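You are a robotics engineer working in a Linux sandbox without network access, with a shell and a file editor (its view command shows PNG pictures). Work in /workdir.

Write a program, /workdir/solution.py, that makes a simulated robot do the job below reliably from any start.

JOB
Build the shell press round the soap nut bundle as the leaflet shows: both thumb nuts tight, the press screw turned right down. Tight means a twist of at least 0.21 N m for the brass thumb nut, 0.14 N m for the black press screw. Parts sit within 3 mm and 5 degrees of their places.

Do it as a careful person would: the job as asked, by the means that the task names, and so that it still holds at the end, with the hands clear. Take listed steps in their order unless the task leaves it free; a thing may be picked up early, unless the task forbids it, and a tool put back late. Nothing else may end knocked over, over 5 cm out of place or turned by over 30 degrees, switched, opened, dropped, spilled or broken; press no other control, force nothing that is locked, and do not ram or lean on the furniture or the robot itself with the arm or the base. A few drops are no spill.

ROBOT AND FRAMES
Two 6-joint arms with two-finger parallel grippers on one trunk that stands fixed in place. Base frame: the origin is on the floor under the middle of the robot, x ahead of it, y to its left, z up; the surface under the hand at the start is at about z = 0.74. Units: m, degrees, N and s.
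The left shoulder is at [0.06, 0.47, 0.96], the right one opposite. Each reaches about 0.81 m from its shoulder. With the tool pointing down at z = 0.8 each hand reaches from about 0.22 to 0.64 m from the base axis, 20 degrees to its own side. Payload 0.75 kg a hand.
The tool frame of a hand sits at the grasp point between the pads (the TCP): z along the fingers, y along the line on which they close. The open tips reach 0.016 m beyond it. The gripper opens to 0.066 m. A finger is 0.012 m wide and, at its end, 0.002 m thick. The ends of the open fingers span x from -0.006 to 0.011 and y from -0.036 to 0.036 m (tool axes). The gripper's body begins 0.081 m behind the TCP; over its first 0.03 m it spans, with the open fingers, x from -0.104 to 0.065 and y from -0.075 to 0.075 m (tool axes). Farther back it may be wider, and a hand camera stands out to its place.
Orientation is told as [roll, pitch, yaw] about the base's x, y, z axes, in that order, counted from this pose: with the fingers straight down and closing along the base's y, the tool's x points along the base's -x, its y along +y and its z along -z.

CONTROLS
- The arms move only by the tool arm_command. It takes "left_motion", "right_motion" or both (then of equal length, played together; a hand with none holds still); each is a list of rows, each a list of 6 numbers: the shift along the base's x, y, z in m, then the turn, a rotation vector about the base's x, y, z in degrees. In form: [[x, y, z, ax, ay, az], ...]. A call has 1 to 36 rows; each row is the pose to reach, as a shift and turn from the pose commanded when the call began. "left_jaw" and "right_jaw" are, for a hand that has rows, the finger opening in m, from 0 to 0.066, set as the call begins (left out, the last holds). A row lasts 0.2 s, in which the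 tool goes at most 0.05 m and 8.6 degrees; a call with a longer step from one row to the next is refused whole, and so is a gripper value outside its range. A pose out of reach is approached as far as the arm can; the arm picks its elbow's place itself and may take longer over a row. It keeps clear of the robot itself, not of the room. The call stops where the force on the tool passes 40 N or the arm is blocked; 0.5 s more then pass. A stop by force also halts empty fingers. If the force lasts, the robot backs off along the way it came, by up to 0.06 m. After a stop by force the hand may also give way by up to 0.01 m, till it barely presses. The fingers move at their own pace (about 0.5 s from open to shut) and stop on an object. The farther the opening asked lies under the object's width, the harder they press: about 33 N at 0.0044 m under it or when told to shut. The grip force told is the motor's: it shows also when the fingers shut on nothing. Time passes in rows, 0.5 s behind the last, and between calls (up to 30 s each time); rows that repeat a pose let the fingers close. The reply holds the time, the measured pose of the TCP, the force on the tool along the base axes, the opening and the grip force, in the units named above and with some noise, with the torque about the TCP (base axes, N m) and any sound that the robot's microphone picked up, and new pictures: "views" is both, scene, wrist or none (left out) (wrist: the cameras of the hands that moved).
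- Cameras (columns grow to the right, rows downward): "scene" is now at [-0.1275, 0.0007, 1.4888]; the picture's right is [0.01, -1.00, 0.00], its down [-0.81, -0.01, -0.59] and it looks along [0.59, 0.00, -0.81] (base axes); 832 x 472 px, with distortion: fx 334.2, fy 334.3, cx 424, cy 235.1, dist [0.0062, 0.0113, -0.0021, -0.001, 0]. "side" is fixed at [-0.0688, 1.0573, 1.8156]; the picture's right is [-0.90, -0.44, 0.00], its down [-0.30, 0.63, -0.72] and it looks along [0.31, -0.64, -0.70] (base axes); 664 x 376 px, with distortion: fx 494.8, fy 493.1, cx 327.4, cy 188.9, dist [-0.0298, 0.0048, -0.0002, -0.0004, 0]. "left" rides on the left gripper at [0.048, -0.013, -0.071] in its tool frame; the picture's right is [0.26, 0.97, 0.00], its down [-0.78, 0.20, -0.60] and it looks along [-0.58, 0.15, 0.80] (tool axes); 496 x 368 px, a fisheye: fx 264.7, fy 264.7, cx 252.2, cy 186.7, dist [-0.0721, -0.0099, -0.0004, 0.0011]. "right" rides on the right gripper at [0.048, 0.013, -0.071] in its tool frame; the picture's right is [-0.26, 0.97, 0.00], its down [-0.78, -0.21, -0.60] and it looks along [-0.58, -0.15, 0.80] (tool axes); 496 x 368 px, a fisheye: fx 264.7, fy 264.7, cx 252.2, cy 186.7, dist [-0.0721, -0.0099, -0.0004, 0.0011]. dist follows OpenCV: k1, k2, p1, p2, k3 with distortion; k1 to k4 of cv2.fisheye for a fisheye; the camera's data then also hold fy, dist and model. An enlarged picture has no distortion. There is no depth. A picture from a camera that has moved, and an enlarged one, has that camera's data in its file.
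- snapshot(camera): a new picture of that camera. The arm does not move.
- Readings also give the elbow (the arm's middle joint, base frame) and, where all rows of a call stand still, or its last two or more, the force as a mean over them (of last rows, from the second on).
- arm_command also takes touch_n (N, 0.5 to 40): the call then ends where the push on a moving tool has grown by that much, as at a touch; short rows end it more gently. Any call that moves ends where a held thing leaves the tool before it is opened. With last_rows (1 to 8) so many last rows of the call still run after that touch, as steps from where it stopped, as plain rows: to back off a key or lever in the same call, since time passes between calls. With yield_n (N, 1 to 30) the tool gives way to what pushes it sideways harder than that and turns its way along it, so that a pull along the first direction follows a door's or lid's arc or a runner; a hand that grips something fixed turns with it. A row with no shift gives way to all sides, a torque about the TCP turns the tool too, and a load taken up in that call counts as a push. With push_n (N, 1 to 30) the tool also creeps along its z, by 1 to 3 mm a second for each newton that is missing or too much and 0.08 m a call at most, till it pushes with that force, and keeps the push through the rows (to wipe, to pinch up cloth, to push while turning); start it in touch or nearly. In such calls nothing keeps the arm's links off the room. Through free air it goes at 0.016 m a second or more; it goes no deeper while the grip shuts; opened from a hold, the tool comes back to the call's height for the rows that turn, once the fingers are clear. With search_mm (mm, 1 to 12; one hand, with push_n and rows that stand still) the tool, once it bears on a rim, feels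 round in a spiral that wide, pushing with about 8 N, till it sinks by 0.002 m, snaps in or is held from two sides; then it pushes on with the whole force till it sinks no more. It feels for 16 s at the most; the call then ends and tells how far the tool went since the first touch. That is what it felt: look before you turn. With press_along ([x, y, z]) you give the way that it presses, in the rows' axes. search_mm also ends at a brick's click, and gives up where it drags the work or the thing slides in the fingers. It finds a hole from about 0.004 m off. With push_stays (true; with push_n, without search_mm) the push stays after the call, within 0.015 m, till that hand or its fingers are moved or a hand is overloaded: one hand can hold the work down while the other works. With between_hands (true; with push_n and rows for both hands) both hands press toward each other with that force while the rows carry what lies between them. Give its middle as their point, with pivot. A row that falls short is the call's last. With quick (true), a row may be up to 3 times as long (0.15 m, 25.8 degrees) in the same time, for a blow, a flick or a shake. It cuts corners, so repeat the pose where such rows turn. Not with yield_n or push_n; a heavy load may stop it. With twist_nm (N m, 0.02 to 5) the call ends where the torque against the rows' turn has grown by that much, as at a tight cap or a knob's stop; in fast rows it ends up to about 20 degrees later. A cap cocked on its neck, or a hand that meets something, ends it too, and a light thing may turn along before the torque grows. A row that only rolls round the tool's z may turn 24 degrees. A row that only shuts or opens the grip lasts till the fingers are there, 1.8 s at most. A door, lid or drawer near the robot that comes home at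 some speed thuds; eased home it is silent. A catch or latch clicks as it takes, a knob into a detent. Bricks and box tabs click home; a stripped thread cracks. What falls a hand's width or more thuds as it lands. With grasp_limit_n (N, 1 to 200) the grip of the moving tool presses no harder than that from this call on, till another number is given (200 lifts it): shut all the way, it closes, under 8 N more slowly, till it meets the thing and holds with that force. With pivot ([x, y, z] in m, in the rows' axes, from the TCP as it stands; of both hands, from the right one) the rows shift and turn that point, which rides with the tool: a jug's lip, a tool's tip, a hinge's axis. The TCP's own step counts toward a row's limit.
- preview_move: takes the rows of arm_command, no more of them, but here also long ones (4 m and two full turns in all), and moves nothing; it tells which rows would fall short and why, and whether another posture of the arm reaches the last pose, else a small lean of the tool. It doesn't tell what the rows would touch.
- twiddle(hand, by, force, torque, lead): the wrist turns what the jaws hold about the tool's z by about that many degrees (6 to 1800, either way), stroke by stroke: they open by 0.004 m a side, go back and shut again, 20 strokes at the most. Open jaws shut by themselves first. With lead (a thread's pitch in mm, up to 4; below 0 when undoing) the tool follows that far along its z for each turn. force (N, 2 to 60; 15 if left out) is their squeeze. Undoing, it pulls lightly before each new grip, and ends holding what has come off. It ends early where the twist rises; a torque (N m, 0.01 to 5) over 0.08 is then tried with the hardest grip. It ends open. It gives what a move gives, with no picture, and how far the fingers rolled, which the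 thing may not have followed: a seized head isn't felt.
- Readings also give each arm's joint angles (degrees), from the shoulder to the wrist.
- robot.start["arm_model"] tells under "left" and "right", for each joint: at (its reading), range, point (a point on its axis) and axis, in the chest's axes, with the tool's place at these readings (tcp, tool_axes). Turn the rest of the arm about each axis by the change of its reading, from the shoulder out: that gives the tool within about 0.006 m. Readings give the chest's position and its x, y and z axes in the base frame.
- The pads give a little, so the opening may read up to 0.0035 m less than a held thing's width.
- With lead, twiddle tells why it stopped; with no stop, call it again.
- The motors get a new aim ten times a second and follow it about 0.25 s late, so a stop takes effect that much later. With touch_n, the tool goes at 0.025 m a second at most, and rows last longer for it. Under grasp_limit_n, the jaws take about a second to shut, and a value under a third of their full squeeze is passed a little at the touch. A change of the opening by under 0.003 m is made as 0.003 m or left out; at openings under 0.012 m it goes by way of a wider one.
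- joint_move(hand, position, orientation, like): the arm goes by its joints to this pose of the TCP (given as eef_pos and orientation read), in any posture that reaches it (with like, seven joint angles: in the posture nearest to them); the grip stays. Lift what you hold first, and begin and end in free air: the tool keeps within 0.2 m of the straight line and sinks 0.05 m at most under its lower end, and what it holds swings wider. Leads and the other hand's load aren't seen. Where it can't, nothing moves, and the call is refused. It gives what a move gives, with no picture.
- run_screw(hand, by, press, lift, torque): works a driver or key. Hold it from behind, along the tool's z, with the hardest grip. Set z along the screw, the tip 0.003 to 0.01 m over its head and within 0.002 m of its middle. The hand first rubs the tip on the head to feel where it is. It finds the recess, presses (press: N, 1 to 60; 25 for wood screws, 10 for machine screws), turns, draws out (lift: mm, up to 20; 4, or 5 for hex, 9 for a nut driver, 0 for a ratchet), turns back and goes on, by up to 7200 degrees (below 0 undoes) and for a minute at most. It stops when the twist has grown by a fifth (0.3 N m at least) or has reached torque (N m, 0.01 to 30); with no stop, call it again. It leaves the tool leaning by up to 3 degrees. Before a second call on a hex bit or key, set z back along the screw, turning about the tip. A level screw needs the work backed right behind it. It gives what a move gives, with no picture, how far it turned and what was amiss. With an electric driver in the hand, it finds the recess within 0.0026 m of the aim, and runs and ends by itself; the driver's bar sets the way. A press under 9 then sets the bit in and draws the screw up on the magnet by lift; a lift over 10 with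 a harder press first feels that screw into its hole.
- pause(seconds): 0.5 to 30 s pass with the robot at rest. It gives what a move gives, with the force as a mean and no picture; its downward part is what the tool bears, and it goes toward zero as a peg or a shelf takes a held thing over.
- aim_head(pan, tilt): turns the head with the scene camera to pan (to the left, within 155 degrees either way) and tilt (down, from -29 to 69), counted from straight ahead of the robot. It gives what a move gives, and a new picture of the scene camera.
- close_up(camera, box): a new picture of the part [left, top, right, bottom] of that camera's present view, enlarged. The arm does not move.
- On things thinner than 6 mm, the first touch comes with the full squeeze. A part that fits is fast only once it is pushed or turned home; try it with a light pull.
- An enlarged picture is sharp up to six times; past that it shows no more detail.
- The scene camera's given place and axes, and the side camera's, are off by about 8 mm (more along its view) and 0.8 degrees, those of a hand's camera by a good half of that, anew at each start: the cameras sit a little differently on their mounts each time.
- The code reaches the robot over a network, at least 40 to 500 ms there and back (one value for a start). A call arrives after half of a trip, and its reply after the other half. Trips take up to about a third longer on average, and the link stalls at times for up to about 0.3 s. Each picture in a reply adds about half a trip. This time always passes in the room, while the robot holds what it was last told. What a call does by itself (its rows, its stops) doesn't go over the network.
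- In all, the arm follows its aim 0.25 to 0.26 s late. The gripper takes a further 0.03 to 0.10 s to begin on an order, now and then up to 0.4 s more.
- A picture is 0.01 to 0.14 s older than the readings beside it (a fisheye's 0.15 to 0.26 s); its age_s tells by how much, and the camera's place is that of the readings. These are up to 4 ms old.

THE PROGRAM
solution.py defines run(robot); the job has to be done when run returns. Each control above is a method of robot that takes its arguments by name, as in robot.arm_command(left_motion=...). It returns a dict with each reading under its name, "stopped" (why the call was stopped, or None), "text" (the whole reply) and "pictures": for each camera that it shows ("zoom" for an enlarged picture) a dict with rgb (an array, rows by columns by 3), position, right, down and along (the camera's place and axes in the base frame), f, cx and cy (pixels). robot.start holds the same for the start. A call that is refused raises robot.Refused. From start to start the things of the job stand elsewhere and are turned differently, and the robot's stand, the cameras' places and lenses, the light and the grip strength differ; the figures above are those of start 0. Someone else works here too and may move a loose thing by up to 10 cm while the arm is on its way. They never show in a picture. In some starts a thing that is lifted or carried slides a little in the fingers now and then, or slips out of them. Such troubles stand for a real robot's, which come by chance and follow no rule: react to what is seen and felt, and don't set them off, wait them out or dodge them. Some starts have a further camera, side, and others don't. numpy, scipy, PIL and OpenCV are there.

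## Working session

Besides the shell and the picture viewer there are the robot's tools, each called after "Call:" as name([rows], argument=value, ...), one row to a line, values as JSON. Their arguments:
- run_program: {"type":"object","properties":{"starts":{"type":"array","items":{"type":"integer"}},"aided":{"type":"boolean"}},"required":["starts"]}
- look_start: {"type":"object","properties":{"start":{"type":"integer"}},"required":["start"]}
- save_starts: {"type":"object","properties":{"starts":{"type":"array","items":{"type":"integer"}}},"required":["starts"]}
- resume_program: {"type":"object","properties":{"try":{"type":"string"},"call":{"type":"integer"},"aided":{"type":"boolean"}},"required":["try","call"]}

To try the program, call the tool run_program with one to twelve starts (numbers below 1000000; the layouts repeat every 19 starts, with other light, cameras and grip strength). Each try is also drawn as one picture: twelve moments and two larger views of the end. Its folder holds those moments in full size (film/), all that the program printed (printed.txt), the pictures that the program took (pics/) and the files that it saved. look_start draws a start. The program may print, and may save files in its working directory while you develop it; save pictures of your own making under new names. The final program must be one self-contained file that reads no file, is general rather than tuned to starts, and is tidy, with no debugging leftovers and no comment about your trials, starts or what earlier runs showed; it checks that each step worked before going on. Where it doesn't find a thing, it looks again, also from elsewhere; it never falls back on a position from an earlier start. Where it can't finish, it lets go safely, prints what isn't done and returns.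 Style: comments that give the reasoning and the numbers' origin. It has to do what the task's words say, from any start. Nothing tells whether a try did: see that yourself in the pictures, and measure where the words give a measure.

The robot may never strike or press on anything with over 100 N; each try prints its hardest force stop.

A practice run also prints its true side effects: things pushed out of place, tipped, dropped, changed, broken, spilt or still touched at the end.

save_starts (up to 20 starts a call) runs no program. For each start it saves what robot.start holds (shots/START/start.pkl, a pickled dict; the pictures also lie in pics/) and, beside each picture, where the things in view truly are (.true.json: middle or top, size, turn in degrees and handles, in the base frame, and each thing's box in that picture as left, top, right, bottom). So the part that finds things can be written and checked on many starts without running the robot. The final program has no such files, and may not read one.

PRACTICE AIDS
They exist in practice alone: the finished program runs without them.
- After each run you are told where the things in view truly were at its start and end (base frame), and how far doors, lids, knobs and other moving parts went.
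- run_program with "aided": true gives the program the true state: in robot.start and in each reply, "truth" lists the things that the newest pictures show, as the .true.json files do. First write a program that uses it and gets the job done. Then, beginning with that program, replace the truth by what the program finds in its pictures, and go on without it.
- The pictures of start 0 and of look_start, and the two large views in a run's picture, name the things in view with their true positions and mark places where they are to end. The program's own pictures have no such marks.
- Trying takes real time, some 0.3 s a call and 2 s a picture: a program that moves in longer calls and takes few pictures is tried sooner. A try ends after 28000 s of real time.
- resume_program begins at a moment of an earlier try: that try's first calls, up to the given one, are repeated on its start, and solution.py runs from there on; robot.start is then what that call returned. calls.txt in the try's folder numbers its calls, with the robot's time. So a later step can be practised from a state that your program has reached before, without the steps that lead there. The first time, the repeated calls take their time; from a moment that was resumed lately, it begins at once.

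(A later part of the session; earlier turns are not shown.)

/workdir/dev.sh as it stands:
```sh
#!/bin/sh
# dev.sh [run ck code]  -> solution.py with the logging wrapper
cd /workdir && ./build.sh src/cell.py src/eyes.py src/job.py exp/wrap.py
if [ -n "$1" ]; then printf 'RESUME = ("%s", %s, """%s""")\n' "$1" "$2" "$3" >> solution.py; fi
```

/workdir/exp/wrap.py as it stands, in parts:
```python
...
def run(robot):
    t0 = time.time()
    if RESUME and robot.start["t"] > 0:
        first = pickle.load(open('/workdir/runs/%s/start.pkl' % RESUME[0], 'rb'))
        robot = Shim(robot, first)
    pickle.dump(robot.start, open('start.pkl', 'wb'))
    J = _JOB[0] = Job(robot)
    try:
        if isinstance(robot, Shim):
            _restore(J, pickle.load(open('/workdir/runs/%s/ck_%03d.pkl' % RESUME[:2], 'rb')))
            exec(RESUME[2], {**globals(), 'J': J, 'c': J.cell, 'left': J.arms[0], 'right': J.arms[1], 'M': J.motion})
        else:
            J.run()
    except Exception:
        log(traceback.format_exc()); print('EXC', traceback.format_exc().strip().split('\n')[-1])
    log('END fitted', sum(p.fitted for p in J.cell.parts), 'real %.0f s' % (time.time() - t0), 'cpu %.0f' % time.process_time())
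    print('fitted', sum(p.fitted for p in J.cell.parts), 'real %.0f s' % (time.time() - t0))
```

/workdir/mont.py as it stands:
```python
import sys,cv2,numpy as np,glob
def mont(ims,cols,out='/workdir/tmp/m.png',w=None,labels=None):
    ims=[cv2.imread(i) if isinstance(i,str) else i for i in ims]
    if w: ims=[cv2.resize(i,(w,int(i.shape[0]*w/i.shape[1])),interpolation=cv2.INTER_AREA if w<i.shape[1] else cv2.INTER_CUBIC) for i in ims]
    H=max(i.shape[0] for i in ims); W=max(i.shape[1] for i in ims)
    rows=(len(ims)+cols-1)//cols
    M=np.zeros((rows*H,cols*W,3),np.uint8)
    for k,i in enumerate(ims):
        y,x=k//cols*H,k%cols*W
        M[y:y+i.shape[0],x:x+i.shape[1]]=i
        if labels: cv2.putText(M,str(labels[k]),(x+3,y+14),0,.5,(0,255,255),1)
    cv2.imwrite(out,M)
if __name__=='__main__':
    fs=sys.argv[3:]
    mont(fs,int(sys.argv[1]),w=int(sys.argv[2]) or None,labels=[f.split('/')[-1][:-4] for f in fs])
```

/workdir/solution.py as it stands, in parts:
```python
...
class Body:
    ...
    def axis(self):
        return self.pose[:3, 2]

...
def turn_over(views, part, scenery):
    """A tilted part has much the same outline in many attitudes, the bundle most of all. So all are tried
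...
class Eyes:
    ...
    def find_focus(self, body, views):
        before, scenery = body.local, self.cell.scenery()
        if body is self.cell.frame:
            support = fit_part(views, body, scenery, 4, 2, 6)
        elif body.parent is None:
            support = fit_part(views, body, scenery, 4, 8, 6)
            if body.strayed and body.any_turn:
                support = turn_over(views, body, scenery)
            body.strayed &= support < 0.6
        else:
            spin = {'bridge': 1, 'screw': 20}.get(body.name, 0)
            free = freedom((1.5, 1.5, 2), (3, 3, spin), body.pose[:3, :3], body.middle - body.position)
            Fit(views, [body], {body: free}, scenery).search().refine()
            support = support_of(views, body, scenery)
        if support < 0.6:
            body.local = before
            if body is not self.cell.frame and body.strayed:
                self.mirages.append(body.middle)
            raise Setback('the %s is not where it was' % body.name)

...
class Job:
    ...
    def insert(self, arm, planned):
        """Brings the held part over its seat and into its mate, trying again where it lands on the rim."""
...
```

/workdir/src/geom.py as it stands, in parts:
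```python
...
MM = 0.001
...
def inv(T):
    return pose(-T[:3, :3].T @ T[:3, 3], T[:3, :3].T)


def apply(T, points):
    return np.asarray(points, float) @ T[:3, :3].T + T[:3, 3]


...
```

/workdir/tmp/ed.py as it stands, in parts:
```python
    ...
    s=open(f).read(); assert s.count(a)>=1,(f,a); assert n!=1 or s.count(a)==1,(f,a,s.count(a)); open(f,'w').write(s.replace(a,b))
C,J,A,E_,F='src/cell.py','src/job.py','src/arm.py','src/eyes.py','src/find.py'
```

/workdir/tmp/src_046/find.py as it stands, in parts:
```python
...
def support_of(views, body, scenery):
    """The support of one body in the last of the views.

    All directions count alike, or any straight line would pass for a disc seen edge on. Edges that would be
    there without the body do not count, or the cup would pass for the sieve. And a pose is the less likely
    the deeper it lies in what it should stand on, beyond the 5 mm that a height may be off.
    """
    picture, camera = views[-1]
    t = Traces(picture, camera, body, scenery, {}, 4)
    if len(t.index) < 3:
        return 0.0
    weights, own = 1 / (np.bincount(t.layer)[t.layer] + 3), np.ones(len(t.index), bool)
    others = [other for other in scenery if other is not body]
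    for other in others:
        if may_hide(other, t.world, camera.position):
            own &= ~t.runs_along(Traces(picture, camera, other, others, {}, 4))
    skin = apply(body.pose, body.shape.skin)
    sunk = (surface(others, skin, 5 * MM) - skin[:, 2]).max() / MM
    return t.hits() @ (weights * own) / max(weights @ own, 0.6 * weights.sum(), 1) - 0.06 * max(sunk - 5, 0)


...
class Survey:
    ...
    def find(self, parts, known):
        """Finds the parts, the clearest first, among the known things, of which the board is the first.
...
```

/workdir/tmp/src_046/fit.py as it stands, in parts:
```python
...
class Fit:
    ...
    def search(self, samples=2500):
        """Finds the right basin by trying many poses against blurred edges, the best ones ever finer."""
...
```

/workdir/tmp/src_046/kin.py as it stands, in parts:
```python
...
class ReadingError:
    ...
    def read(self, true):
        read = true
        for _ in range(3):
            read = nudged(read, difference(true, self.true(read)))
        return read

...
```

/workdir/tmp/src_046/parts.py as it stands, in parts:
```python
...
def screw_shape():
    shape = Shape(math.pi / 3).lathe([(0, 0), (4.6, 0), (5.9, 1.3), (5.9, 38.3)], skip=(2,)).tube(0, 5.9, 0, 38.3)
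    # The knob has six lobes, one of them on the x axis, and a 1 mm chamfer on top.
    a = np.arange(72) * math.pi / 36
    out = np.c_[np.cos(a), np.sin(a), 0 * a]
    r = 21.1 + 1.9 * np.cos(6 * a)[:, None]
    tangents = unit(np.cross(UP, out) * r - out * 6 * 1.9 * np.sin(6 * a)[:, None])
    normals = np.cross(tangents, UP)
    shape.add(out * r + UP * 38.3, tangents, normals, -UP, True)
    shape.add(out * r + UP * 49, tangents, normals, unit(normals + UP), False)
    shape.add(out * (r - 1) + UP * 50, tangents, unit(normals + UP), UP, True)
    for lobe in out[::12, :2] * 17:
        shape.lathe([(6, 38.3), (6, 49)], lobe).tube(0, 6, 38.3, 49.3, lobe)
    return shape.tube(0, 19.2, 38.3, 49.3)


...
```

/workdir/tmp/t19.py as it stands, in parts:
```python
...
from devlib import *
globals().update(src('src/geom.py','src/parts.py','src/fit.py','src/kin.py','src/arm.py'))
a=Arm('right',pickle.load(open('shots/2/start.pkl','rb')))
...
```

View /workdir/tmp/m.png

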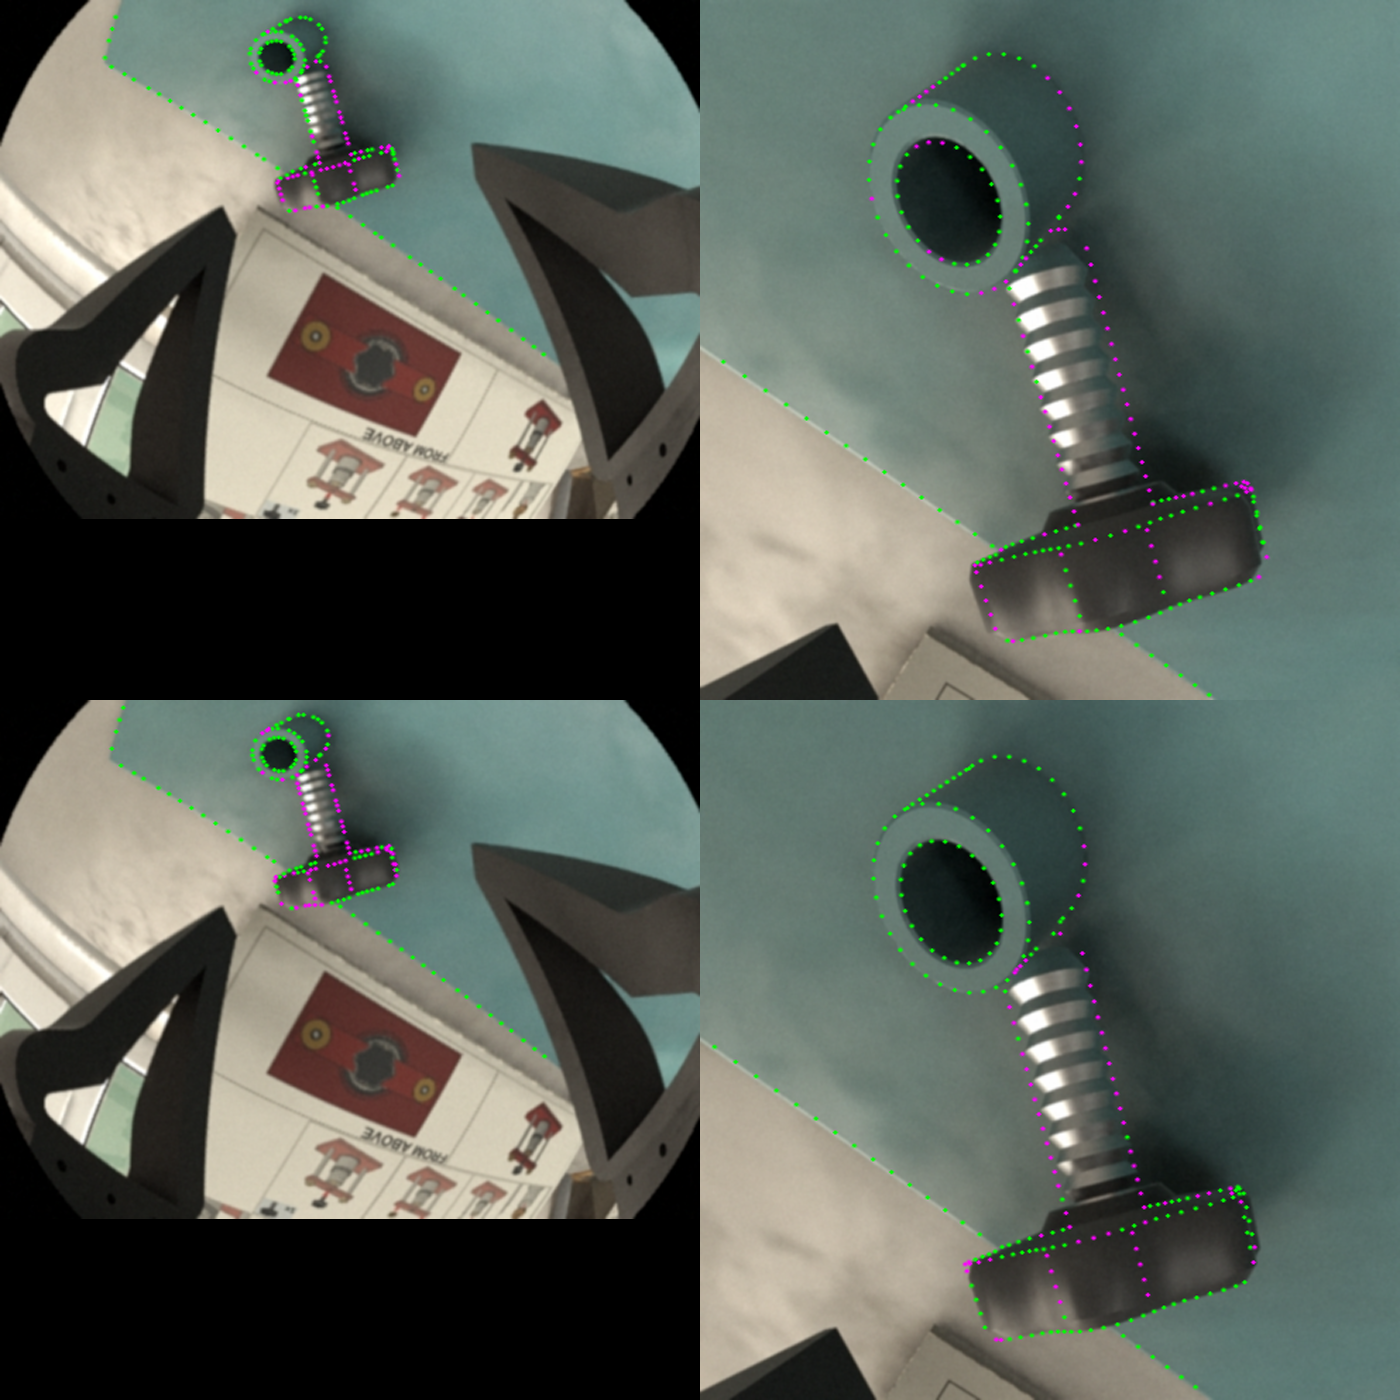

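```bash
cd /workdir && grep -H "LOOK.*| screw sup" runs/0[34]*/log.txt | python3 -c "
import sys,re
for l in sys.stdin:
    m=re.search(r'screw sup ([\d.-]+) d\[.*?\] \[(.*?)\] t([\d.]+)',l)
    if m and float(m.group(3))>20: print(l[:l.index('LOOK')].replace('runs/','').replace('/log.txt:',' '),m.group(1),m.group(2),m.group(3), l[l.find('TRUE'):].strip() if 'TRUE' in l else '')
"; echo; grep -H "SETBACK.*screw" runs/0[34]*/log.txt | cut -c1-150
```

```text
041_start39 520 1129  0.08 690.3 258.2 802.2 143.3 TRUE[ 555 -170  763] y-97 t65
041_start46 717 1445  0.16  586.4 -242.1  751.  43.0 TRUE[ 582 -221  763] y-77 t65
041_start46 796 1743  0.17  584.8 -244.5  749.4 40.2 TRUE[ 582 -221  763] y-77 t65
041_start50 544 1086  0.18 487.  466.4 788.6 133.5 TRUE[335 -96 755] y5 t65
043_start46 694 1355  0.74  607.6 -212.5  757.  69.4 TRUE[ 582 -221  763] y-77 t65
043_start46 697 1360  0.78  610.  -213.2  756.6 69.7 TRUE[ 582 -221  763] y-77 t65

runs/039_start30/log.txt:480  962 !! SETBACK in screw_on : the nut is not right down
runs/039_start32/log.txt:383  779 !! SETBACK in screw_on : the nut is not right down
runs/041_start39/log.txt:489  952 !! SETBACK in plan : no arm can bring the screw to its place
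runs/041_start39/log.txt:520 1129 !! SETBACK in look : the screw is not where it was
runs/041_start39/log.txt:534 1146 !! SETBACK in plan : no arm can bring the screw to its place
runs/041_start39/log.txt:549 1257 !! SETBACK in plan : no arm can bring the screw to its place
runs/041_start46/log.txt:717 1445 !! SETBACK in look : the screw is not where it was
runs/041_start46/log.txt:737 1513 !! SETBACK in plan : no arm can bring the screw to its place
runs/041_start46/log.txt:757 1592 !! SETBACK in plan : no arm can bring the screw to its place
runs/041_start46/log.txt:796 1743 !! SETBACK in look : the screw is not where it was
runs/041_start50/log.txt:544 1086 !! SETBACK in look : the screw is not where it was
runs/041_start50/log.txt:593 1261 !! SETBACK in seek : the screw is nowhere in sight
```

```bash
cd /workdir && sed -n '/^class Shape/,/^class Picture/p' src/geom.py
```

```text
class Shape:
    """Built in millimetres, kept in metres."""

    STEP = 2.0  # mm between edge samples

    def __init__(self, period=None):
        """period: the turn about z after which it looks the same again; None if it is round."""
        self.round = period is None
        self.period = period or 2 * math.pi
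        self.turns = 1 if self.round else round(period / (7.5 * DEG if period > 2 else 20 * DEG))
        self.edges = np.zeros((0, 13))  # point, tangent, both faces' normals, 1 if a crease
        self.cones = []                 # x, y, r0, z0, r1, z1: their outline depends on the eye
        self.tubes = []                 # x, y, inner r, outer r, z0, z1
        self.hulls = []                 # half-spaces of convex solids
        self.skins = []                 # points on each solid, for clearances and silhouettes
        self.floor = None               # half length, half width and height of a slab that things can stand on

    def add(self, points, tangents, first, second, crease):
        columns = [np.broadcast_to(c, points.shape) for c in (points * MM, tangents, first, second)]
        self.edges = np.vstack([self.edges, np.c_[np.hstack(columns), np.full(len(points), crease)]])

    def lathe(self, profile, at=(0, 0), skip=(), smooth=False):
        """A turned surface; the (r, z) profile runs with the material on its left."""
        profile = np.array(profile, float)
        along = unit(np.diff(profile, axis=0))
        normals = np.c_[along[:, 1], -along[:, 0]]
        for i in range(1, len(profile) - 1):
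            if i in skip:
                continue
            r, z = profile[i]
            a = np.linspace(0, 2 * math.pi, max(24, int(2 * math.pi * r / self.STEP)), endpoint=False)
            out = np.c_[np.cos(a), np.sin(a), 0 * a]
            faces = [out * n[0] + UP * n[1] for n in normals[i - 1:i + 1]]
            self.add(out * r + [*at, z], np.cross(UP, out), *faces, not smooth)
        for (r0, z0), (r1, z1) in zip(profile, profile[1:]):
            if z1 - z0 > 1.5:
                self.cones.append(np.array([*at, r0, z0, r1, z1]) * MM)
        return self

    def tube(self, inner, outer, z0, z1, at=(0, 0)):
        self.tubes.append(np.array([*at, inner, outer, z0, z1]) * MM)
        a = np.linspace(0, 2 * math.pi, max(8, int(outer)), endpoint=False)
        heights = np.linspace(z0, z1, 2 + int((z1 - z0) / 8))
        self.skins.append(np.vstack([np.c_[at[0] + outer * np.cos(a), at[1] + outer * np.sin(a), z + 0 * a]
                                     for z in heights]) * MM)
        return self

    def hull(self, points):
        points = np.array(points, float) * MM
        planes = np.unique(ConvexHull(points).equations.round(7), axis=0)
        on = np.abs(points @ planes[:, :3].T + planes[:, 3]) < 1e-6
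        ribs = [np.linspace(points[i], points[j], 2 + int(np.linalg.norm(points[i] - points[j]) / (8 * MM)))
                for i, j in itertools.combinations(range(len(points)), 2) if (on[i] & on[j]).sum() > 1]
        self.hulls.append(planes)
        self.skins.append(np.unique(np.vstack(ribs).round(6), axis=0))
        return self

    def skin(self):
        return np.vstack(self.skins)

    def middle(self):
        return (self.skin.min(axis=0) + self.skin.max(axis=0)) / 2

    def radius(self):
        return np.linalg.norm(self.skin - self.middle, axis=1).max()

    def distance(self, points):
        """How far the nearest of the points is from the solids at least; below zero if inside."""
        gaps = [(points @ planes[:, :3].T + planes[:, 3]).max(axis=1).min() for planes in self.hulls]
        for x, y, inner, outer, z0, z1 in self.tubes:
            r = np.hypot(points[:, 0] - x, points[:, 1] - y)
            sideways = np.maximum(r - outer, inner - r) if inner else r - outer
            gaps.append(np.maximum(sideways, np.maximum(z0 - points[:, 2], points[:, 2] - z1)).min())
        return min(gaps)

    def line(self, a, b, first, second, step=None, crease=True):
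        a, b = np.array(a, float), np.array(b, float)
        n = max(2, int(np.linalg.norm(b - a) / (step or self.STEP)))
        self.add(a + np.outer((np.arange(n) + 0.5) / n, b - a), unit(b - a), unit(first), unit(second), crease)
        return self

    def box(self, low, high, radius=0.0, step=None):
        """A block; rounded edges only show where they are its outline, at one of three facets."""
        bounds = np.array([low, high], float)
        axes = np.eye(3)
        facets = np.linspace(0, math.pi / 2, 4 if radius else 2)
        for k, s, t in itertools.product(range(3), (0, 1), (0, 1)):
            i, j = (k + 1) % 3, (k + 2) % 3
            u, v = axes[i] * (2 * s - 1), axes[j] * (2 * t - 1)
            middle = axes[i] * bounds[s, i] + axes[j] * bounds[t, j] - radius * (u + v)
            normals = [u * math.cos(a) + v * math.sin(a) for a in facets]
            for first, second in zip(normals, normals[1:]):
                at = middle + radius * unit(first + second)
                self.line(at + axes[k] * (low[k] + radius), at + axes[k] * (high[k] - radius),
                          first, second, step, crease=not radius)
        return self.block(bounds[0] + 0.3 * radius, bounds[1] - 0.3 * radius)

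    def slab(self, x, y, z, radius, step=None):
        self.floor = np.array([x, y, z]) * MM
        return self.box((-x, -y, 0), (x, y, z), radius, step)

    def block(self, low, high):
        return self.hull(list(itertools.product(*zip(low, high))))

    def outline(self, eye):
        """Points, tangents and facing flags of all edges as seen from eye."""
        e = self.edges
        towards = eye - e[:, :3]
        first = np.einsum('ij,ij->i', towards, e[:, 6:9]) > 0
        second = np.einsum('ij,ij->i', towards, e[:, 9:12]) > 0
        points, tangents = [e[:, :3]], [e[:, 3:6]]
        facing = [np.where(e[:, 12] > 0, first | second, first ^ second)]
        for x, y, r0, z0, r1, z1 in self.cones:
            flat = eye[:2] - (x, y)
            cosine = (r0 + (r1 - r0) * (eye[2] - z0) / (z1 - z0)) / (np.linalg.norm(flat) + 1e-9)
            n = max(1, round((z1 - z0) / MM / self.STEP))
            for side in (-1, 1):
                a = heading(flat) + side * math.acos(np.clip(cosine, -1, 1))
                low = np.array([x + r0 * math.cos(a), y + r0 * math.sin(a), z0])
                high = np.array([x + r1 * math.cos(a), y + r1 * math.sin(a), z1])
                points.append(low + np.outer((np.arange(n) + 0.5) / n, high - low))
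                tangents.append(np.tile(unit(high - low), (n, 1)))
                facing.append(np.full(n, abs(cosine) < 1))
        return np.vstack(points), np.vstack(tangents), np.concatenate(facing)

    def hides(self, points, eye, grow):
        """Which of the points this shape, grown by so much, hides from eye."""
        ray = eye - points
        ray[np.abs(ray) < 1e-9] = 1e-9
        hidden = np.zeros(len(points), bool)
        for planes in self.hulls:
            slope = ray @ planes[:, :3].T + 1e-12
            t = (grow - planes[:, 3] - points @ planes[:, :3].T) / slope
            enter = np.where(slope < 0, t, 0).max(axis=1)
            leave = np.where(slope > 0, t, 1).min(axis=1)
            hidden |= np.maximum(enter, 0) < np.minimum(leave, 1)
        for x, y, inner, outer, z0, z1 in self.tubes:
            ta, tb = (z0 - grow - points[:, 2]) / ray[:, 2], (z1 + grow - points[:, 2]) / ray[:, 2]
            flat = points[:, :2] - (x, y)
            speed = (ray[:, :2] ** 2).sum(axis=1)
            middle = -(flat * ray[:, :2]).sum(axis=1) / speed
            miss = (flat ** 2).sum(axis=1) - middle ** 2 * speed
            half = np.sqrt(np.maximum((outer + grow) ** 2 - miss, 0) / speed)
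            enter = np.maximum(np.maximum(np.minimum(ta, tb), middle - half), 0)
            leave = np.minimum(np.minimum(np.maximum(ta, tb), middle + half), 1)
            bore = np.sqrt(np.maximum((inner - grow) ** 2 - miss, 0) / speed) if inner > max(grow, 0) else 0
            hidden |= (enter < leave) & ((enter < middle - bore) | (leave > middle + bore))
        return hidden


# ----------------------------------------------------------------------------
# Pictures
# ----------------------------------------------------------------------------

class Picture:
```

```bash
cd /workdir && export OMP_NUM_THREADS=1; export PYTHONPATH=/workdir:$PYTHONPATH
cp -r src tmp/src_047
cat tmp/ed.py
python3 - <<'EOF'
import re
def sub(f,a,b):
    s=open(f).read(); assert s.count(a)==1,(f,a,s.count(a)); open(f,'w').write(s.replace(a,b))
sub('src/geom.py',"""        self.floor = None               # half length, half width and height of a slab that things can stand on
""","""        self.floor = None               # half length, half width and height of a slab that things can stand on
        self.thread = -math.inf         # the height up to which it is threaded, and so has a ragged outline
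""")
sub('src/parts.py',"""    # The knob has six lobes, one""","""    shape.thread = 38 * MM
    # The knob has six lobes, one""")
sub('src/find.py',"""    weights, own = 1 / (np.bincount(t.layer)[t.layer] + 3), np.ones(len(t.index), bool)
""","""    weights, own = 1 / (np.bincount(t.layer)[t.layer] + 3), apply(inv(body.pose), t.world)[:, 2] > body.shape.thread
""")
EOF
timeout 570 python3 tmp/t83.py; ls tmp/t[5-7]*.py | tr '\n' ' '; grep -l "041_start39" tmp/*.py
```

```text
def sub(f,a,b,n=1):
    s=open(f).read(); assert s.count(a)>=1,(f,a); assert n!=1 or s.count(a)==1,(f,a,s.count(a)); open(f,'w').write(s.replace(a,b))
C,J,A,E_,F='src/cell.py','src/job.py','src/arm.py','src/eyes.py','src/find.py'
mount [-5.89  1.37  2.48  0.15 -0.25  0.19]
SETBACK the screw is not where it was
 hand d [ 1.05  5.75  2.3  -0.05 -2.55 -1.79] screw [ 616.09 -217.31  753.48] t64.4 y153.2 sup 0.619786978627795
 fit 0.6498771794740159 [ 613.92 -217.08  754.92] t64.7 y153.7 58.98864680260431
 turn_over 0.5902295594744913 [ 613.46 -217.34  755.54] t65.0 y154.2 59.27625803723852
ok
 hand d [ 1.86  6.47  2.08 -0.37 -2.46 -2.05] screw [ 614.4  -217.67  755.83] t64.6 y154.5 sup 0.8060737049642588
 fit 0.5898439868822083 [ 613.28 -217.44  756.09] t65.5 y153.6 58.8874361571424
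 turn_over 0.7478613874483346 [ 614.23 -217.82  756.09] t65.0 y154.4 58.76892597128211
tmp/t5.py tmp/t50.py tmp/t51.py tmp/t52.py tmp/t53.py tmp/t54.py tmp/t55.py tmp/t56.py tmp/t57.py tmp/t58.py tmp/t59.py tmp/t6.py tmp/t60.py tmp/t61.py tmp/t62.py tmp/t63.py tmp/t64.py tmp/t65.py tmp/t66.py tmp/t67.py tmp/t68.py tmp/t69.py tmp/t7.py tmp/t70.py tmp/t55.py
```

Call:
save_starts(starts=[78])

```text
shots/78: start.pkl, pics/000_scene.true.json, pics/000_right.true.json, pics/000_left.true.json, pics/000_side.true.json
```

```bash
cd /workdir && export OMP_NUM_THREADS=1; export PYTHONPATH=/workdir:$PYTHONPATH
cp tmp/src_047/*.py src/
python3 - <<'EOF'
import sys; sys.path.insert(0,'tmp')
from ed import *
sub(E_,"""                support = turn_over(views, body, scenery)
            body.strayed""","""                support = turn_over(views, body, scenery)
            # A screw on its side shows its thread, a fifth of its outline, which is too ragged to count as an edge.
            support += 0.2 * (body.name == 'screw' and body.axis[2] < 0.9)
            body.strayed""")
EOF
diff -r src tmp/src_047; timeout 300 python3 tmp/t83.py
mkdir -p tmp/x78 && cp shots/78/start.pkl tmp/x78/ && cp tmp/s78.pkl tmp/x78/ck_577.pkl
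./dev.sh ../tmp/x78 577 "
log(robot.real.start['text']); print(robot.real.start['stopped'], robot.real.start['right_opening'])
for a in J.arms:
    a.error.seen=[]; a.error.solve(); a.update(robot.start)
    a.camera.local=inv(a.read)@Picture(robot.start['pictures'][a.name]).told
    a.update(robot.real.start); a.take_stock()
s=c.parts[8]; s.lose()
J.stand_back()
M.jaws(J.arms,45*MM)
for a in J.arms: J.eyes.calibrate(a)
J.eyes.survey()
J.persist(functools.partial(J.fit,s),J.recover)
J.park(J.arms)
"
sed -i "s/'M': J.motion})/'M': J.motion, 'robot': robot})/" solution.py exp/wrap.py; tail -15 solution.py
```

```text
diff -r src/eyes.py tmp/src_047/eyes.py
133,134d132
<             # A screw on its side shows its thread, a fifth of its outline, which is too ragged to count as an edge.
<             support += 0.2 * (body.name == 'screw' and body.axis[2] < 0.9)
mount [-5.89  1.37  2.48  0.15 -0.25  0.19]
ok
 hand d [ 1.55  6.09  2.56 -0.19 -2.29 -1.87] screw [ 613.78 -217.08  755.57] t65.0 y153.9 sup 0.495050003666718
 fit 0.4663016440614415 [ 614.07 -217.6   756.26] t64.6 y154.0 58.79878064152479
 turn_over 0.46489117413551095 [ 614.04 -217.63  756.33] t64.6 y154.1 58.82657185071781
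ok
 hand d [ 0.23  0.21 -0.57 -0.19 -0.16 -0.17] screw [ 614.33 -217.75  755.97] t64.7 y154.5 sup 0.6797973128173816
 fit 0.48790970187165816 [ 613.27 -217.43  756.1 ] t65.5 y153.7 58.95655646837827
 turn_over 0.6323449519752211 [ 614.06 -217.82  756.25] t64.9 y154.3 58.801216299390454
2517 solution.py
    print('fitted', sum(p.fitted for p in J.cell.parts), 'real %.0f s' % (time.time() - t0))
RESUME = ("../tmp/x78", 577, """
log(robot.real.start['text']); print(robot.real.start['stopped'], robot.real.start['right_opening'])
for a in J.arms:
    a.error.seen=[]; a.error.solve(); a.update(robot.start)
    a.camera.local=inv(a.read)@Picture(robot.start['pictures'][a.name]).told
    a.update(robot.real.start); a.take_stock()
s=c.parts[8]; s.lose()
J.stand_back()
M.jaws(J.arms,45*MM)
for a in J.arms: J.eyes.calibrate(a)
J.eyes.survey()
J.persist(functools.partial(J.fit,s),J.recover)
J.park(J.arms)
""")
```

Call:
resume_program(try="047_start78", call=577)

```text
start 78: the program ran to its end; ended at 2001 s after 207 calls; force stops 0; side effects: none; picture: runs/049_start78/film.png
truly, at the start (base frame, m): red press frame middle [0.504, -0.041, 0.823], turned -149.0 degrees; drip cup middle [0.6, 0.12, 0.77], turned -90.0 degrees; black sieve plate middle [0.607, 0.268, 0.756], turned -10.0 degrees; press basket middle [0.519, 0.145, 0.772], turned 18.0 degrees; brown soap nut bundle middle [0.522, 0.267, 0.763], turned 172.0 degrees; wooden ram middle [0.392, 0.136, 0.763], turned -123.0 degrees; red press bridge middle [0.404, -0.196, 0.761], turned 173.0 degrees; brass thumb nut middle [0.525, -0.19, 0.755], turned -90.0 degrees; brass thumb nut middle [0.544, -0.324, 0.755], turned 159.0 degrees; black press screw middle [0.623, -0.22, 0.773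], turned -73.0 degrees; teal parts board middle [0.53, -0.03, 0.755], turned -90.0 degrees
truly, at the end (base frame, m): red press frame middle [0.268, -0.034, 0.815], turned -90.0 degrees; drip cup middle [0.269, -0.035, 0.778], turned -120.0 degrees; black sieve plate middle [0.269, -0.035, 0.802], turned -78.0 degrees; press basket middle [0.269, -0.034, 0.828], turned -8.0 degrees; brown soap nut bundle middle [0.27, -0.033, 0.819], turned 148.0 degrees; wooden ram middle [0.269, -0.034, 0.849], turned -143.0 degrees; red press bridge middle [0.268, -0.035, 0.876], turned -90.0 degrees; brass thumb nut middle [0.269, -0.1, 0.888], turned -74.0 degrees; brass thumb nut middle [0.268, 0.032, 0.888], turned -168.0 degrees; black press screw middle [0.231, 0.033, 0.771], turned -153.0 degrees; teal t-shirt middle [0.511, 0.543, 0.772], its own corners (two of the hem, then the upper outer ends) [[0.515, 0.464, 0.741], [0.507, 0.536, 0.741], [0.609, 0.592, 0.741], [0.434, 0.488, 0.741]], the middle of its top edge [0.534, 0.627, 0.745], 20% lying open
stopped in row 5 (right hand): the held thing left the tool; the commanded pose is now the measured one 0.0
EXC <run_path>.Setback: no arm can bring the screw to its place
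fitted 8 real 1300 s
```

```bash
cd /workdir && cp tmp/final_047.py solution.py && md5sum solution.py && grep -v "^ *[0-9]* *[0-9]*    arm_com" runs/049_start78/log.txt | cut -c1-230 | head -150
```

```text
1fba6f33578ebfe259cfe075368a3434  solution.py
616    0 t: 1223.3
left_eef_pos: [0.2457, 0.4996, 1.0474]
left_orientation: [0.8, 1.9, -0.1]
left_ft_force: [0.1, 0.1, -0.2]
left_wrist_torque: [-0.01, -0.01, -0.01]
left_opening: 0.0419
left_grip_force: 0.1
left_joint angles: [-7.9, -31.4, 0.0, 121.4, -1.1, 91.8, -8.1]
left_elbow: [-0.0451, 0.4551, 1.247]
right_eef_pos: [0.6052, -0.2291, 0.927]
right_orientation: [1.2, -16.6, 60.0]
right_ft_force: [-3.5, -1.7, 0.2]
right_wrist_torque: [0.09, -0.06, 0.01]
right_opening: 0.0
right_grip_force: 17.4
right_joint angles: [20.0, 44.9, 0.0, 47.5, 11.8, 75.8, -42.0]
right_elbow: [0.299, -0.3831, 1.13]
right joints allow a turn about the tool's z of: [210.0, -130.0]
chest position: [-0.0001, 0.0001, 0.9601]
chest axes: [[1.0, 0.0, 0.0], [0.0, 1.0, 0.0], [0.0, 0.0, 1.0]]
head pan, tilt: [0.1, 53.9]
stopped in row 5 (right hand): the held thing left the tool; the commanded pose is now the measured one
621 1234    joint_m  r [ 251.5 -500.4 1065. ] o16.0 F[1 0 2] w[-1 92 -8] 
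623 1235 MOUNT left [-0.6  2.2 -3.  -0.1  0.2 -0.1]
624 1235 MOUNT right [-5.5 -0.3  2.5  0.2 -0.2  0.2]
628 1235 SURVEY fra[268.5 -33.9 739.9] t0.0 y90.8 | scr[ 616.  -217.4  753.6] t64.5 y122.3
628 1235   TRUTH fra | scr
628 1235 == fit screw
628 1235 PLAN screw right lean 75 skew 0 (array([423.7, -47.2, 753.2]), 66)
628 1235 == pick right screw
632 1272 LOOK r d[ 1.   7.8  2.1 -0.2 -2.6 -1.9] sup 0.67/224 | screw sup 0.57 d[-1.4 -0.9  2.6 25.3 43.5 23.2] [ 614.6 -218.3  756.3] t65.8 y151.1
635 1275 LOOK r d[0.4 0.6 0.2 0.  0.1 0. ] sup 0.68/219 | screw sup 0.48 d[-0.9 -0.1  0.6 -0.3 -0.4 -0.8] [ 613.7 -218.4  756.9] t65.8 y150.3
637 1279    settled [0.2 0.4 0.5] rot [0.4 0.1 0.1]
639 1283 == set_down right
642 1287 LOOK r d[-0.9 -1.4 -1.3 -0.4  0.2 -0.6] sup 0.98/54 | screw sup 0.50 d[-2.4 -0.9  4.  -1.  -4.1 -0.5] 
643 1290    settled [ 2.  -0.8  1.7] rot [-0.2  0.1 -0.4]
644 1292 == release right
647 1297 == seek screw
653 1303 SURVEY fra[268.5 -33.9 740. ] t0.0 y90.8 | scr[421.  -51.2 753.5] t64.3 y44.8
653 1303   TRUTH fra | scr
653 1303 PLAN screw left lean -15 skew 0 None
653 1303 == pick left screw
657 1334 LOOK l d[ 4.6  1.5  4.  -1.3 -0.5  1.9] sup 0.75/385 | screw sup 0.67 d[ 1.7  3.9 -1.3  2.5 -0.1 -2.1] [422.7 -47.2 752.2] t62.1 y46.0
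660 1338 LOOK l d[ 0.   0.  -0.2 -0.   0.1  0.1] sup 0.77/371 | screw sup 0.67 d[ 2.8 -1.5 -1.5  0.3 -2.   3.5] [425.5 -48.7 750.7] t60.8 y47.3
663 1344    settled [0.6 0.1 0.5] rot [ 0.  -0.1  0.1]
665 1347 == insert left
670 1360 LOOK l d[-3.2 -0.2 -0.3 -0.1  0.3 -0.1] sup 0.78/361 | screw sup 0.69 d[-0.5  0.3  0.7  0.2  0.3 -2.4] 
672 1364    settled [-0.4 -0.5  1.5] rot [-0.1 -0.2  0.1]
674 1364 LOOK l d[-0.1  0.3  0.3  0.   0.  -0. ] sup 0.77/361 | screw sup 0.68 d[ 0.3  0.3  0.1 -0.3  0.4 -0.4] 
679 1374    settled [-0.2  0.3  1.3] rot [0.1 0.2 0.3]
683 1381    settled [-0.3 -0.7 -1.1] rot [-0.2 -0.1 -0.1]
684 1383 == release left
687 1388 == check_placed left screw
689 1388 !! SETBACK in look : the screw is not where it was
689 1388 LOOK l d[-0.4 -0.4 -0.6  0.  -0.3 -0. ] sup 0.60/519 | screw sup 0.11 d[0. 0. 0. 0. 0. 0.] [261.2 -38.  879.8] t0.7 y-136.7 seat[-4.2  3.7 14.3] t0.7
689 1388 == recover
695 1400    joint_m  l [ 250.   499.4 1062.5] o65.7 F[1 0 2] w[ 1 94 -9] 
699 1400 SURVEY fra[268.4 -33.9 740. ] t0.0 y90.9 | scr MISSING
699 1400   TRUTH fra | scr
699 1400 == fit screw
699 1400 == seek screw
703 1400 SURVEY fra[268.5 -33.9 740. ] t0.0 y90.9 | scr[ 697.6 -148.7  757.1] t85.2 y-5.2
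703 1400   TRUTH fra | scr
703 1400 !! SETBACK in plan : no arm can bring the screw to its place
703 1400 == recover
707 1400 SURVEY fra[268.5 -33.9 740. ] t0.0 y90.8 | scr MISSING
707 1400   TRUTH fra | scr
707 1400 == fit screw
707 1400 == seek screw
711 1400 SURVEY fra[268.5 -33.9 740. ] t0.0 y90.9 | scr[ 698.2 -150.   756.1] t82.4 y-9.1
711 1400   TRUTH fra | scr
711 1400 !! SETBACK in plan : no arm can bring the screw to its place
711 1400 == recover
715 1400 SURVEY fra[268.5 -33.9 740. ] t0.0 y90.9 | scr MISSING
715 1400   TRUTH fra | scr
715 1400 == fit screw
715 1400 == seek screw
719 1400 SURVEY fra[268.5 -33.9 740. ] t0.0 y90.9 | scr MISSING
719 1400   TRUTH fra | scr
721 1549 LOOK l d[ 0.8  0.1  0.6  0.1  0.2 -0.1] sup 0.76/380
722 1549 FROM scr MISSING
725 1572 LOOK r d[ 1.8 -4.1 -0.1 -0.2 -0.4 -0. ] sup 0.70/548
726 1572 FROM scr[700.8  -6.2 759.6] t85.4 y-160.2
726 1572 !! SETBACK in plan : no arm can bring the screw to its place
726 1572 == recover
731 1594    joint_m  r [ 248.3 -497.9 1054.9] o65.7 F[0 0 0] w[  4  93 -14] 
735 1594 SURVEY fra[268.5 -33.9 740. ] t0.0 y90.8 | scr[ 697.6 -149.   756.5] t84.0 y-6.2
735 1594   TRUTH fra | scr
735 1594 == fit screw
735 1594 !! SETBACK in plan : no arm can bring the screw to its place
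735 1594 == recover
739 1594 SURVEY fra[268.5 -33.9 740. ] t0.0 y90.8 | scr MISSING
739 1594   TRUTH fra | scr
739 1594 == fit screw
739 1594 == seek screw
743 1594 SURVEY fra[268.5 -33.9 740. ] t0.0 y90.9 | scr MISSING
743 1594   TRUTH fra | scr
745 1673 LOOK l d[ 0.4 -0.   0.   0.  -0.  -0.1] sup 0.79/385
746 1673 FROM scr MISSING
749 1694 LOOK r d[-0.1 -0.6  0.3  0.1  0.   0.1] sup 0.71/555
750 1694 FROM scr[700.2  13.8 758.7] t86.1 y-163.2
750 1694 !! SETBACK in plan : no arm can bring the screw to its place
750 1694 == recover
755 1716    joint_m  r [ 248.8 -499.6 1055.7] o65.7 F[1 0 2] w[  3  93 -14] 
759 1716 SURVEY fra[268.5 -33.9 740. ] t0.0 y90.8 | scr MISSING
759 1716   TRUTH fra | scr
759 1716 == fit screw
759 1716 == seek screw
763 1716 SURVEY fra[268.5 -33.9 740. ] t0.0 y90.9 | scr MISSING
763 1716   TRUTH fra | scr
765 1763 LOOK l d[ 0.2 -0.1  0.1 -0.1  0.1  0. ] sup 0.74/385
766 1763 FROM scr MISSING
769 1784 LOOK r d[ 0.   0.4  0.1 -0.  -0.  -0.1] sup 0.69/557
770 1784 FROM scr[702.6  14.4 758.6] t88.5 y-160.4
770 1784 !! SETBACK in plan : no arm can bring the screw to its place
770 1784 == recover
775 1806    joint_m  r [ 250.  -497.9 1053.4] o65.7 F[1 0 1] w[  4  93 -14] 
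779 1806 SURVEY fra[268.5 -33.9 740. ] t0.0 y90.8 | scr MISSING
779 1806   TRUTH fra | scr
779 1806 == fit screw
779 1806 == seek screw
783 1806 SURVEY fra[268.5 -33.9 739.9] t0.0 y90.9 | scr MISSING
783 1806   TRUTH fra | scr
785 1852 LOOK l d[ 0.2 -0.  -0.2  0.  -0.  -0. ] sup 0.78/384
786 1852 FROM scr MISSING
789 1872 LOOK r d[-0.3 -0.1  0.1 -0.  -0.1  0. ] sup 0.71/556
790 1872 FROM scr MISSING
793 1890 LOOK l d[-0.4 -1.4 -1.2  0.1 -0.   0. ] sup 0.81/232
794 1890 FROM scr MISSING
797 1911 LOOK r d[ 0.7  0.6 -0.5 -0.1  0.2 -0.1] sup 0.80/368
798 1911 FROM scr MISSING
801 1931 LOOK l d[-2.4  0.1 -0.7 -0.   0.1 -0. ] sup 0.90/74
802 1931 FROM scr MISSING
805 1946 LOOK r d[ 0.5 -0.3 -2.7  0.  -0.4  0.2] sup 0.66/175
806 1946 FROM scr MISSING
809 1960 LOOK l d[-0.6  4.3 -0.2 -0.3  0.2  0.1] sup 0.72/291
810 1960 FROM scr MISSING
813 1977 LOOK r d[ 0.4  1.1  2.4  0.1  0.4 -0.2] sup 0.64/349
814 1977 FROM scr MISSING
814 1977 !! SETBACK in seek : the screw is nowhere in sight
814 1977 == recover
819 2000    joint_m  r [ 249.5 -498.4 1053.2] o65.7 F[0 0 2] w[  3  92 -14] 
823 2000 SURVEY fra[268.5 -34.  739.9] t0.0 y90.9 | scr[ 697.6 -148.9  756.6] t84.0 y-6.4
823 2000   TRUTH fra | scr
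823 2000 == fit screw
823 2000 !! SETBACK in plan : no arm can bring the screw to its place
823 2000 Traceback (most recent call last):
  File "solution.py", line 2511, in run
    exec(RESUME[2], {**globals(), 'J': J, 'c': J.cell, 'left': J.arms[0], 'right': J.arms[1], 'M': J.motion, 'robot': robot})
    ~~~~^^^^^^^^^^^^^^^^^^^^^^^^^^^^^^^^^^^^^^^^^^^^^^^^^^^^^^^^^^^^^^^^^^^^^^^^^^^^^^^^^^^^^^^^^^^^^^^^^^^^^^^^^^^^^^^^^^^^^
```

View /workdir/runs/049_start78/film.png

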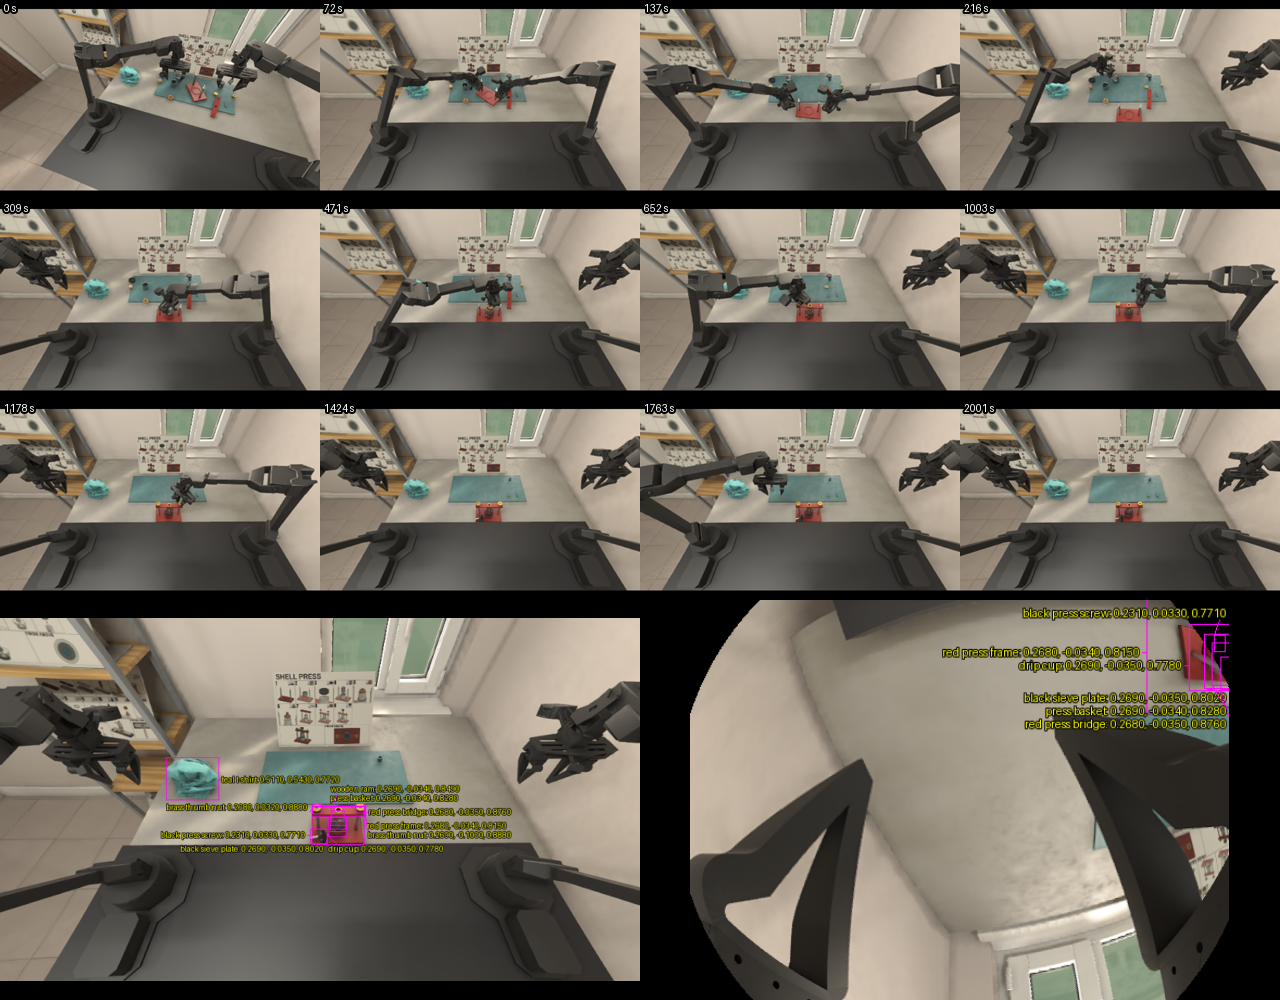

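```bash
cd /workdir && awk '$1>=653 && $1<=690' runs/049_start78/log.txt | cut -c1-200; ls runs/049_start78/looks | head -12; python3 mont.py 2 800 runs/049_start78/looks/660.jpg runs/049_start78/looks/670.jpg runs/049_start78/looks/674.jpg runs/049_start78/looks/689.jpg
```

```text
653 1303 SURVEY fra[268.5 -33.9 740. ] t0.0 y90.8 | scr[421.  -51.2 753.5] t64.3 y44.8
653 1303   TRUTH fra | scr
653 1303 PLAN screw left lean -15 skew 0 None
653 1303 == pick left screw
654 1332    arm_com  l [468.   52.1 826.3] o65.9 F[-7  4  1] w[  50   73 -106] 
655 1334    arm_com  l [458.5  28.2 801.5] o65.9 F[-5  4  2] w[  53   72 -112] 
657 1334 LOOK l d[ 4.6  1.5  4.  -1.3 -0.5  1.9] sup 0.75/385 | screw sup 0.67 d[ 1.7  3.9 -1.3  2.5 -0.1 -2.1] [422.7 -47.2 752.2] t62.1 y46.0
658 1338    arm_com  l [455.4   6.1 790.8] o65.9 F[-8  6  2] w[  48   75 -107] 
660 1338 LOOK l d[ 0.   0.  -0.2 -0.   0.1  0.1] sup 0.77/371 | screw sup 0.67 d[ 2.8 -1.5 -1.5  0.3 -2.   3.5] [425.5 -48.7 750.7] t60.8 y47.3
661 1340    arm_com  l [448.5  -5.5 779.2] o65.9 F[ 9 -6 -4] w[  49   68 -108] 
662 1342    arm_com  l [446.9  -6.2 780.2] o65.9 F[-5  4  1] w[  49   67 -108] 
663 1344    arm_com  l [447.6  -6.7 781.5] o65.9 F[ 1 -2  0] w[  49   67 -108] 
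663 1344    settled [0.6 0.1 0.5] rot [ 0.  -0.1  0.1]
664 1345    arm_com  l [447.3  -6.6 781.5] o44.7 F[-3  2  0] w[  49   67 -108] tw0.03 g24 
665 1347    arm_com  l [447.   -7.5 813.8] o44.7 F[ 6 -5 -3] w[  48   70 -105] scr[ -20.7 -159.2  -82.4] 
665 1347 == insert left
666 1353    arm_com  l [377.2 -18.2 990.5] o44.7 F[ 3 -4 -2] w[ 34  88 -26] scr[-23.4 -97.8  83.7] 
667 1357    arm_com  l [288.9 -34.  992.4] o44.6 F[ 4 -6  0] w[15 95 81] scr[ -7.7 -21.7  70.9] 
668 1360    arm_com  l [272.3 -34.3 955.5] o44.6 F[ 0 -1 -2] w[ 12  89 103] scr[-1.  -5.3 33.5] 
670 1360 LOOK l d[-3.2 -0.2 -0.3 -0.1  0.3 -0.1] sup 0.78/361 | screw sup 0.69 d[-0.5  0.3  0.7  0.2  0.3 -2.4] 
671 1363    arm_com  l [267.9 -32.6 946.7] o44.6 F[  4 -10  -1] w[ 13  85 102] scr[-0.5 -0.1 24.1] 
672 1364    arm_com  l [267.8 -32.1 942.7] o44.6 F[ 5 -9  2] w[ 13  83 101] scr[-0.4 -0.3 20. ] 
672 1364    settled [-0.4 -0.5  1.5] rot [-0.1 -0.2  0.1]
674 1364 LOOK l d[-0.1  0.3  0.3  0.   0.  -0. ] sup 0.77/361 | screw sup 0.68 d[ 0.3  0.3  0.1 -0.3  0.4 -0.4] 
675 1368    arm_com  l [265.7 -33.2 942.6] o44.6 F[ 0 -2  8] w[ 13  82 101] scr[-2.1  1.4 19.9] 
676 1369    arm_com  l [265.5 -32.  949.3] o44.6 F[-1  2 -3] w[ 12  84 101] scr[-0.4  1.5 26.5] 
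677 1371    arm_com  l [268.3 -31.4 948.1] o44.6 F[ 1 -2  1] w[ 12  83 102] scr[-0.  -1.5 25.4] 
678 1372    arm_com  l [268.2 -31.3 943. ] o44.6 F[ 1 -1  4] w[ 12  83 102] scr[ 0.5 -1.1 20.3] 
679 1374    arm_com  l [267.1 -31.7 942.9] o44.6 F[ 2 -2  1] w[ 13  83 102] scr[ 0.1  0.2 20.1] 
679 1374    settled [-0.2  0.3  1.3] rot [0.1 0.2 0.3]
680 1376    arm_com  l [259.8 -37.2 940.2] o44.6 F[ 1 -6 12] w[ 13  82 101] scr[-6.4  7.6 17.5] 
681 1378    arm_com  l [265.4 -31.3 944.1] o44.6 F[ 1 -1 -1] w[ 12  84 102] scr[ 0.8  1.7 21.4] 
682 1379    arm_com  l [268.2 -32.2 946.4] o44.6 F[ 3 -5  2] w[ 12  83 102] scr[-0.7 -1.1 23.7] 
683 1381    arm_com  l [267.9 -31.7 945.3] o44.6 F[ 2 -2  1] w[ 12  83 101] scr[-0.1 -0.9 22.5] 
683 1381    settled [-0.3 -0.7 -1.1] rot [-0.2 -0.1 -0.1]
684 1383    arm_com  l [263.8 -35.2 937. ] o44.6 F[ 2 -6  9] w[ 13  82 101] scr[-4.1  3.6 14.3] 
684 1383 == release left
685 1384    arm_com  l [263.7 -35.3 937. ] o44.6 F[ 1 -2  0] w[ 13  82 101] scr[-4.2  3.7 14.3] 
686 1385    arm_com  l [263.7 -35.3 937.1] o56.6 F[-2  2 -1] w[ 13  82 101] 
687 1388    arm_com  l [269.6 -29.8 967.6] o56.6 F[ 2 -2 -2] w[ 13  88 101] 
687 1388 == check_placed left screw
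689 1388 !! SETBACK in look : the screw is not where it was
689 1388 LOOK l d[-0.4 -0.4 -0.6  0.  -0.3 -0. ] sup 0.60/519 | screw sup 0.11 d[0. 0. 0. 0. 0. 0.] [261.2 -38.  879.8] t0.7 y-136.7 seat[-4.2  3.7 14.3] t0.7
689 1388 == recover
690 1390    arm_com  l [269.5 -29.5 968. ] o56.6 F[-1  2 -2] w[ 13  88 101] 
628_survey.pkl
632.jpg
632.pkl
635.jpg
635.pkl
642.jpg
642.pkl
653_survey.pkl
657.jpg
657.pkl
660.jpg
660.pkl
```

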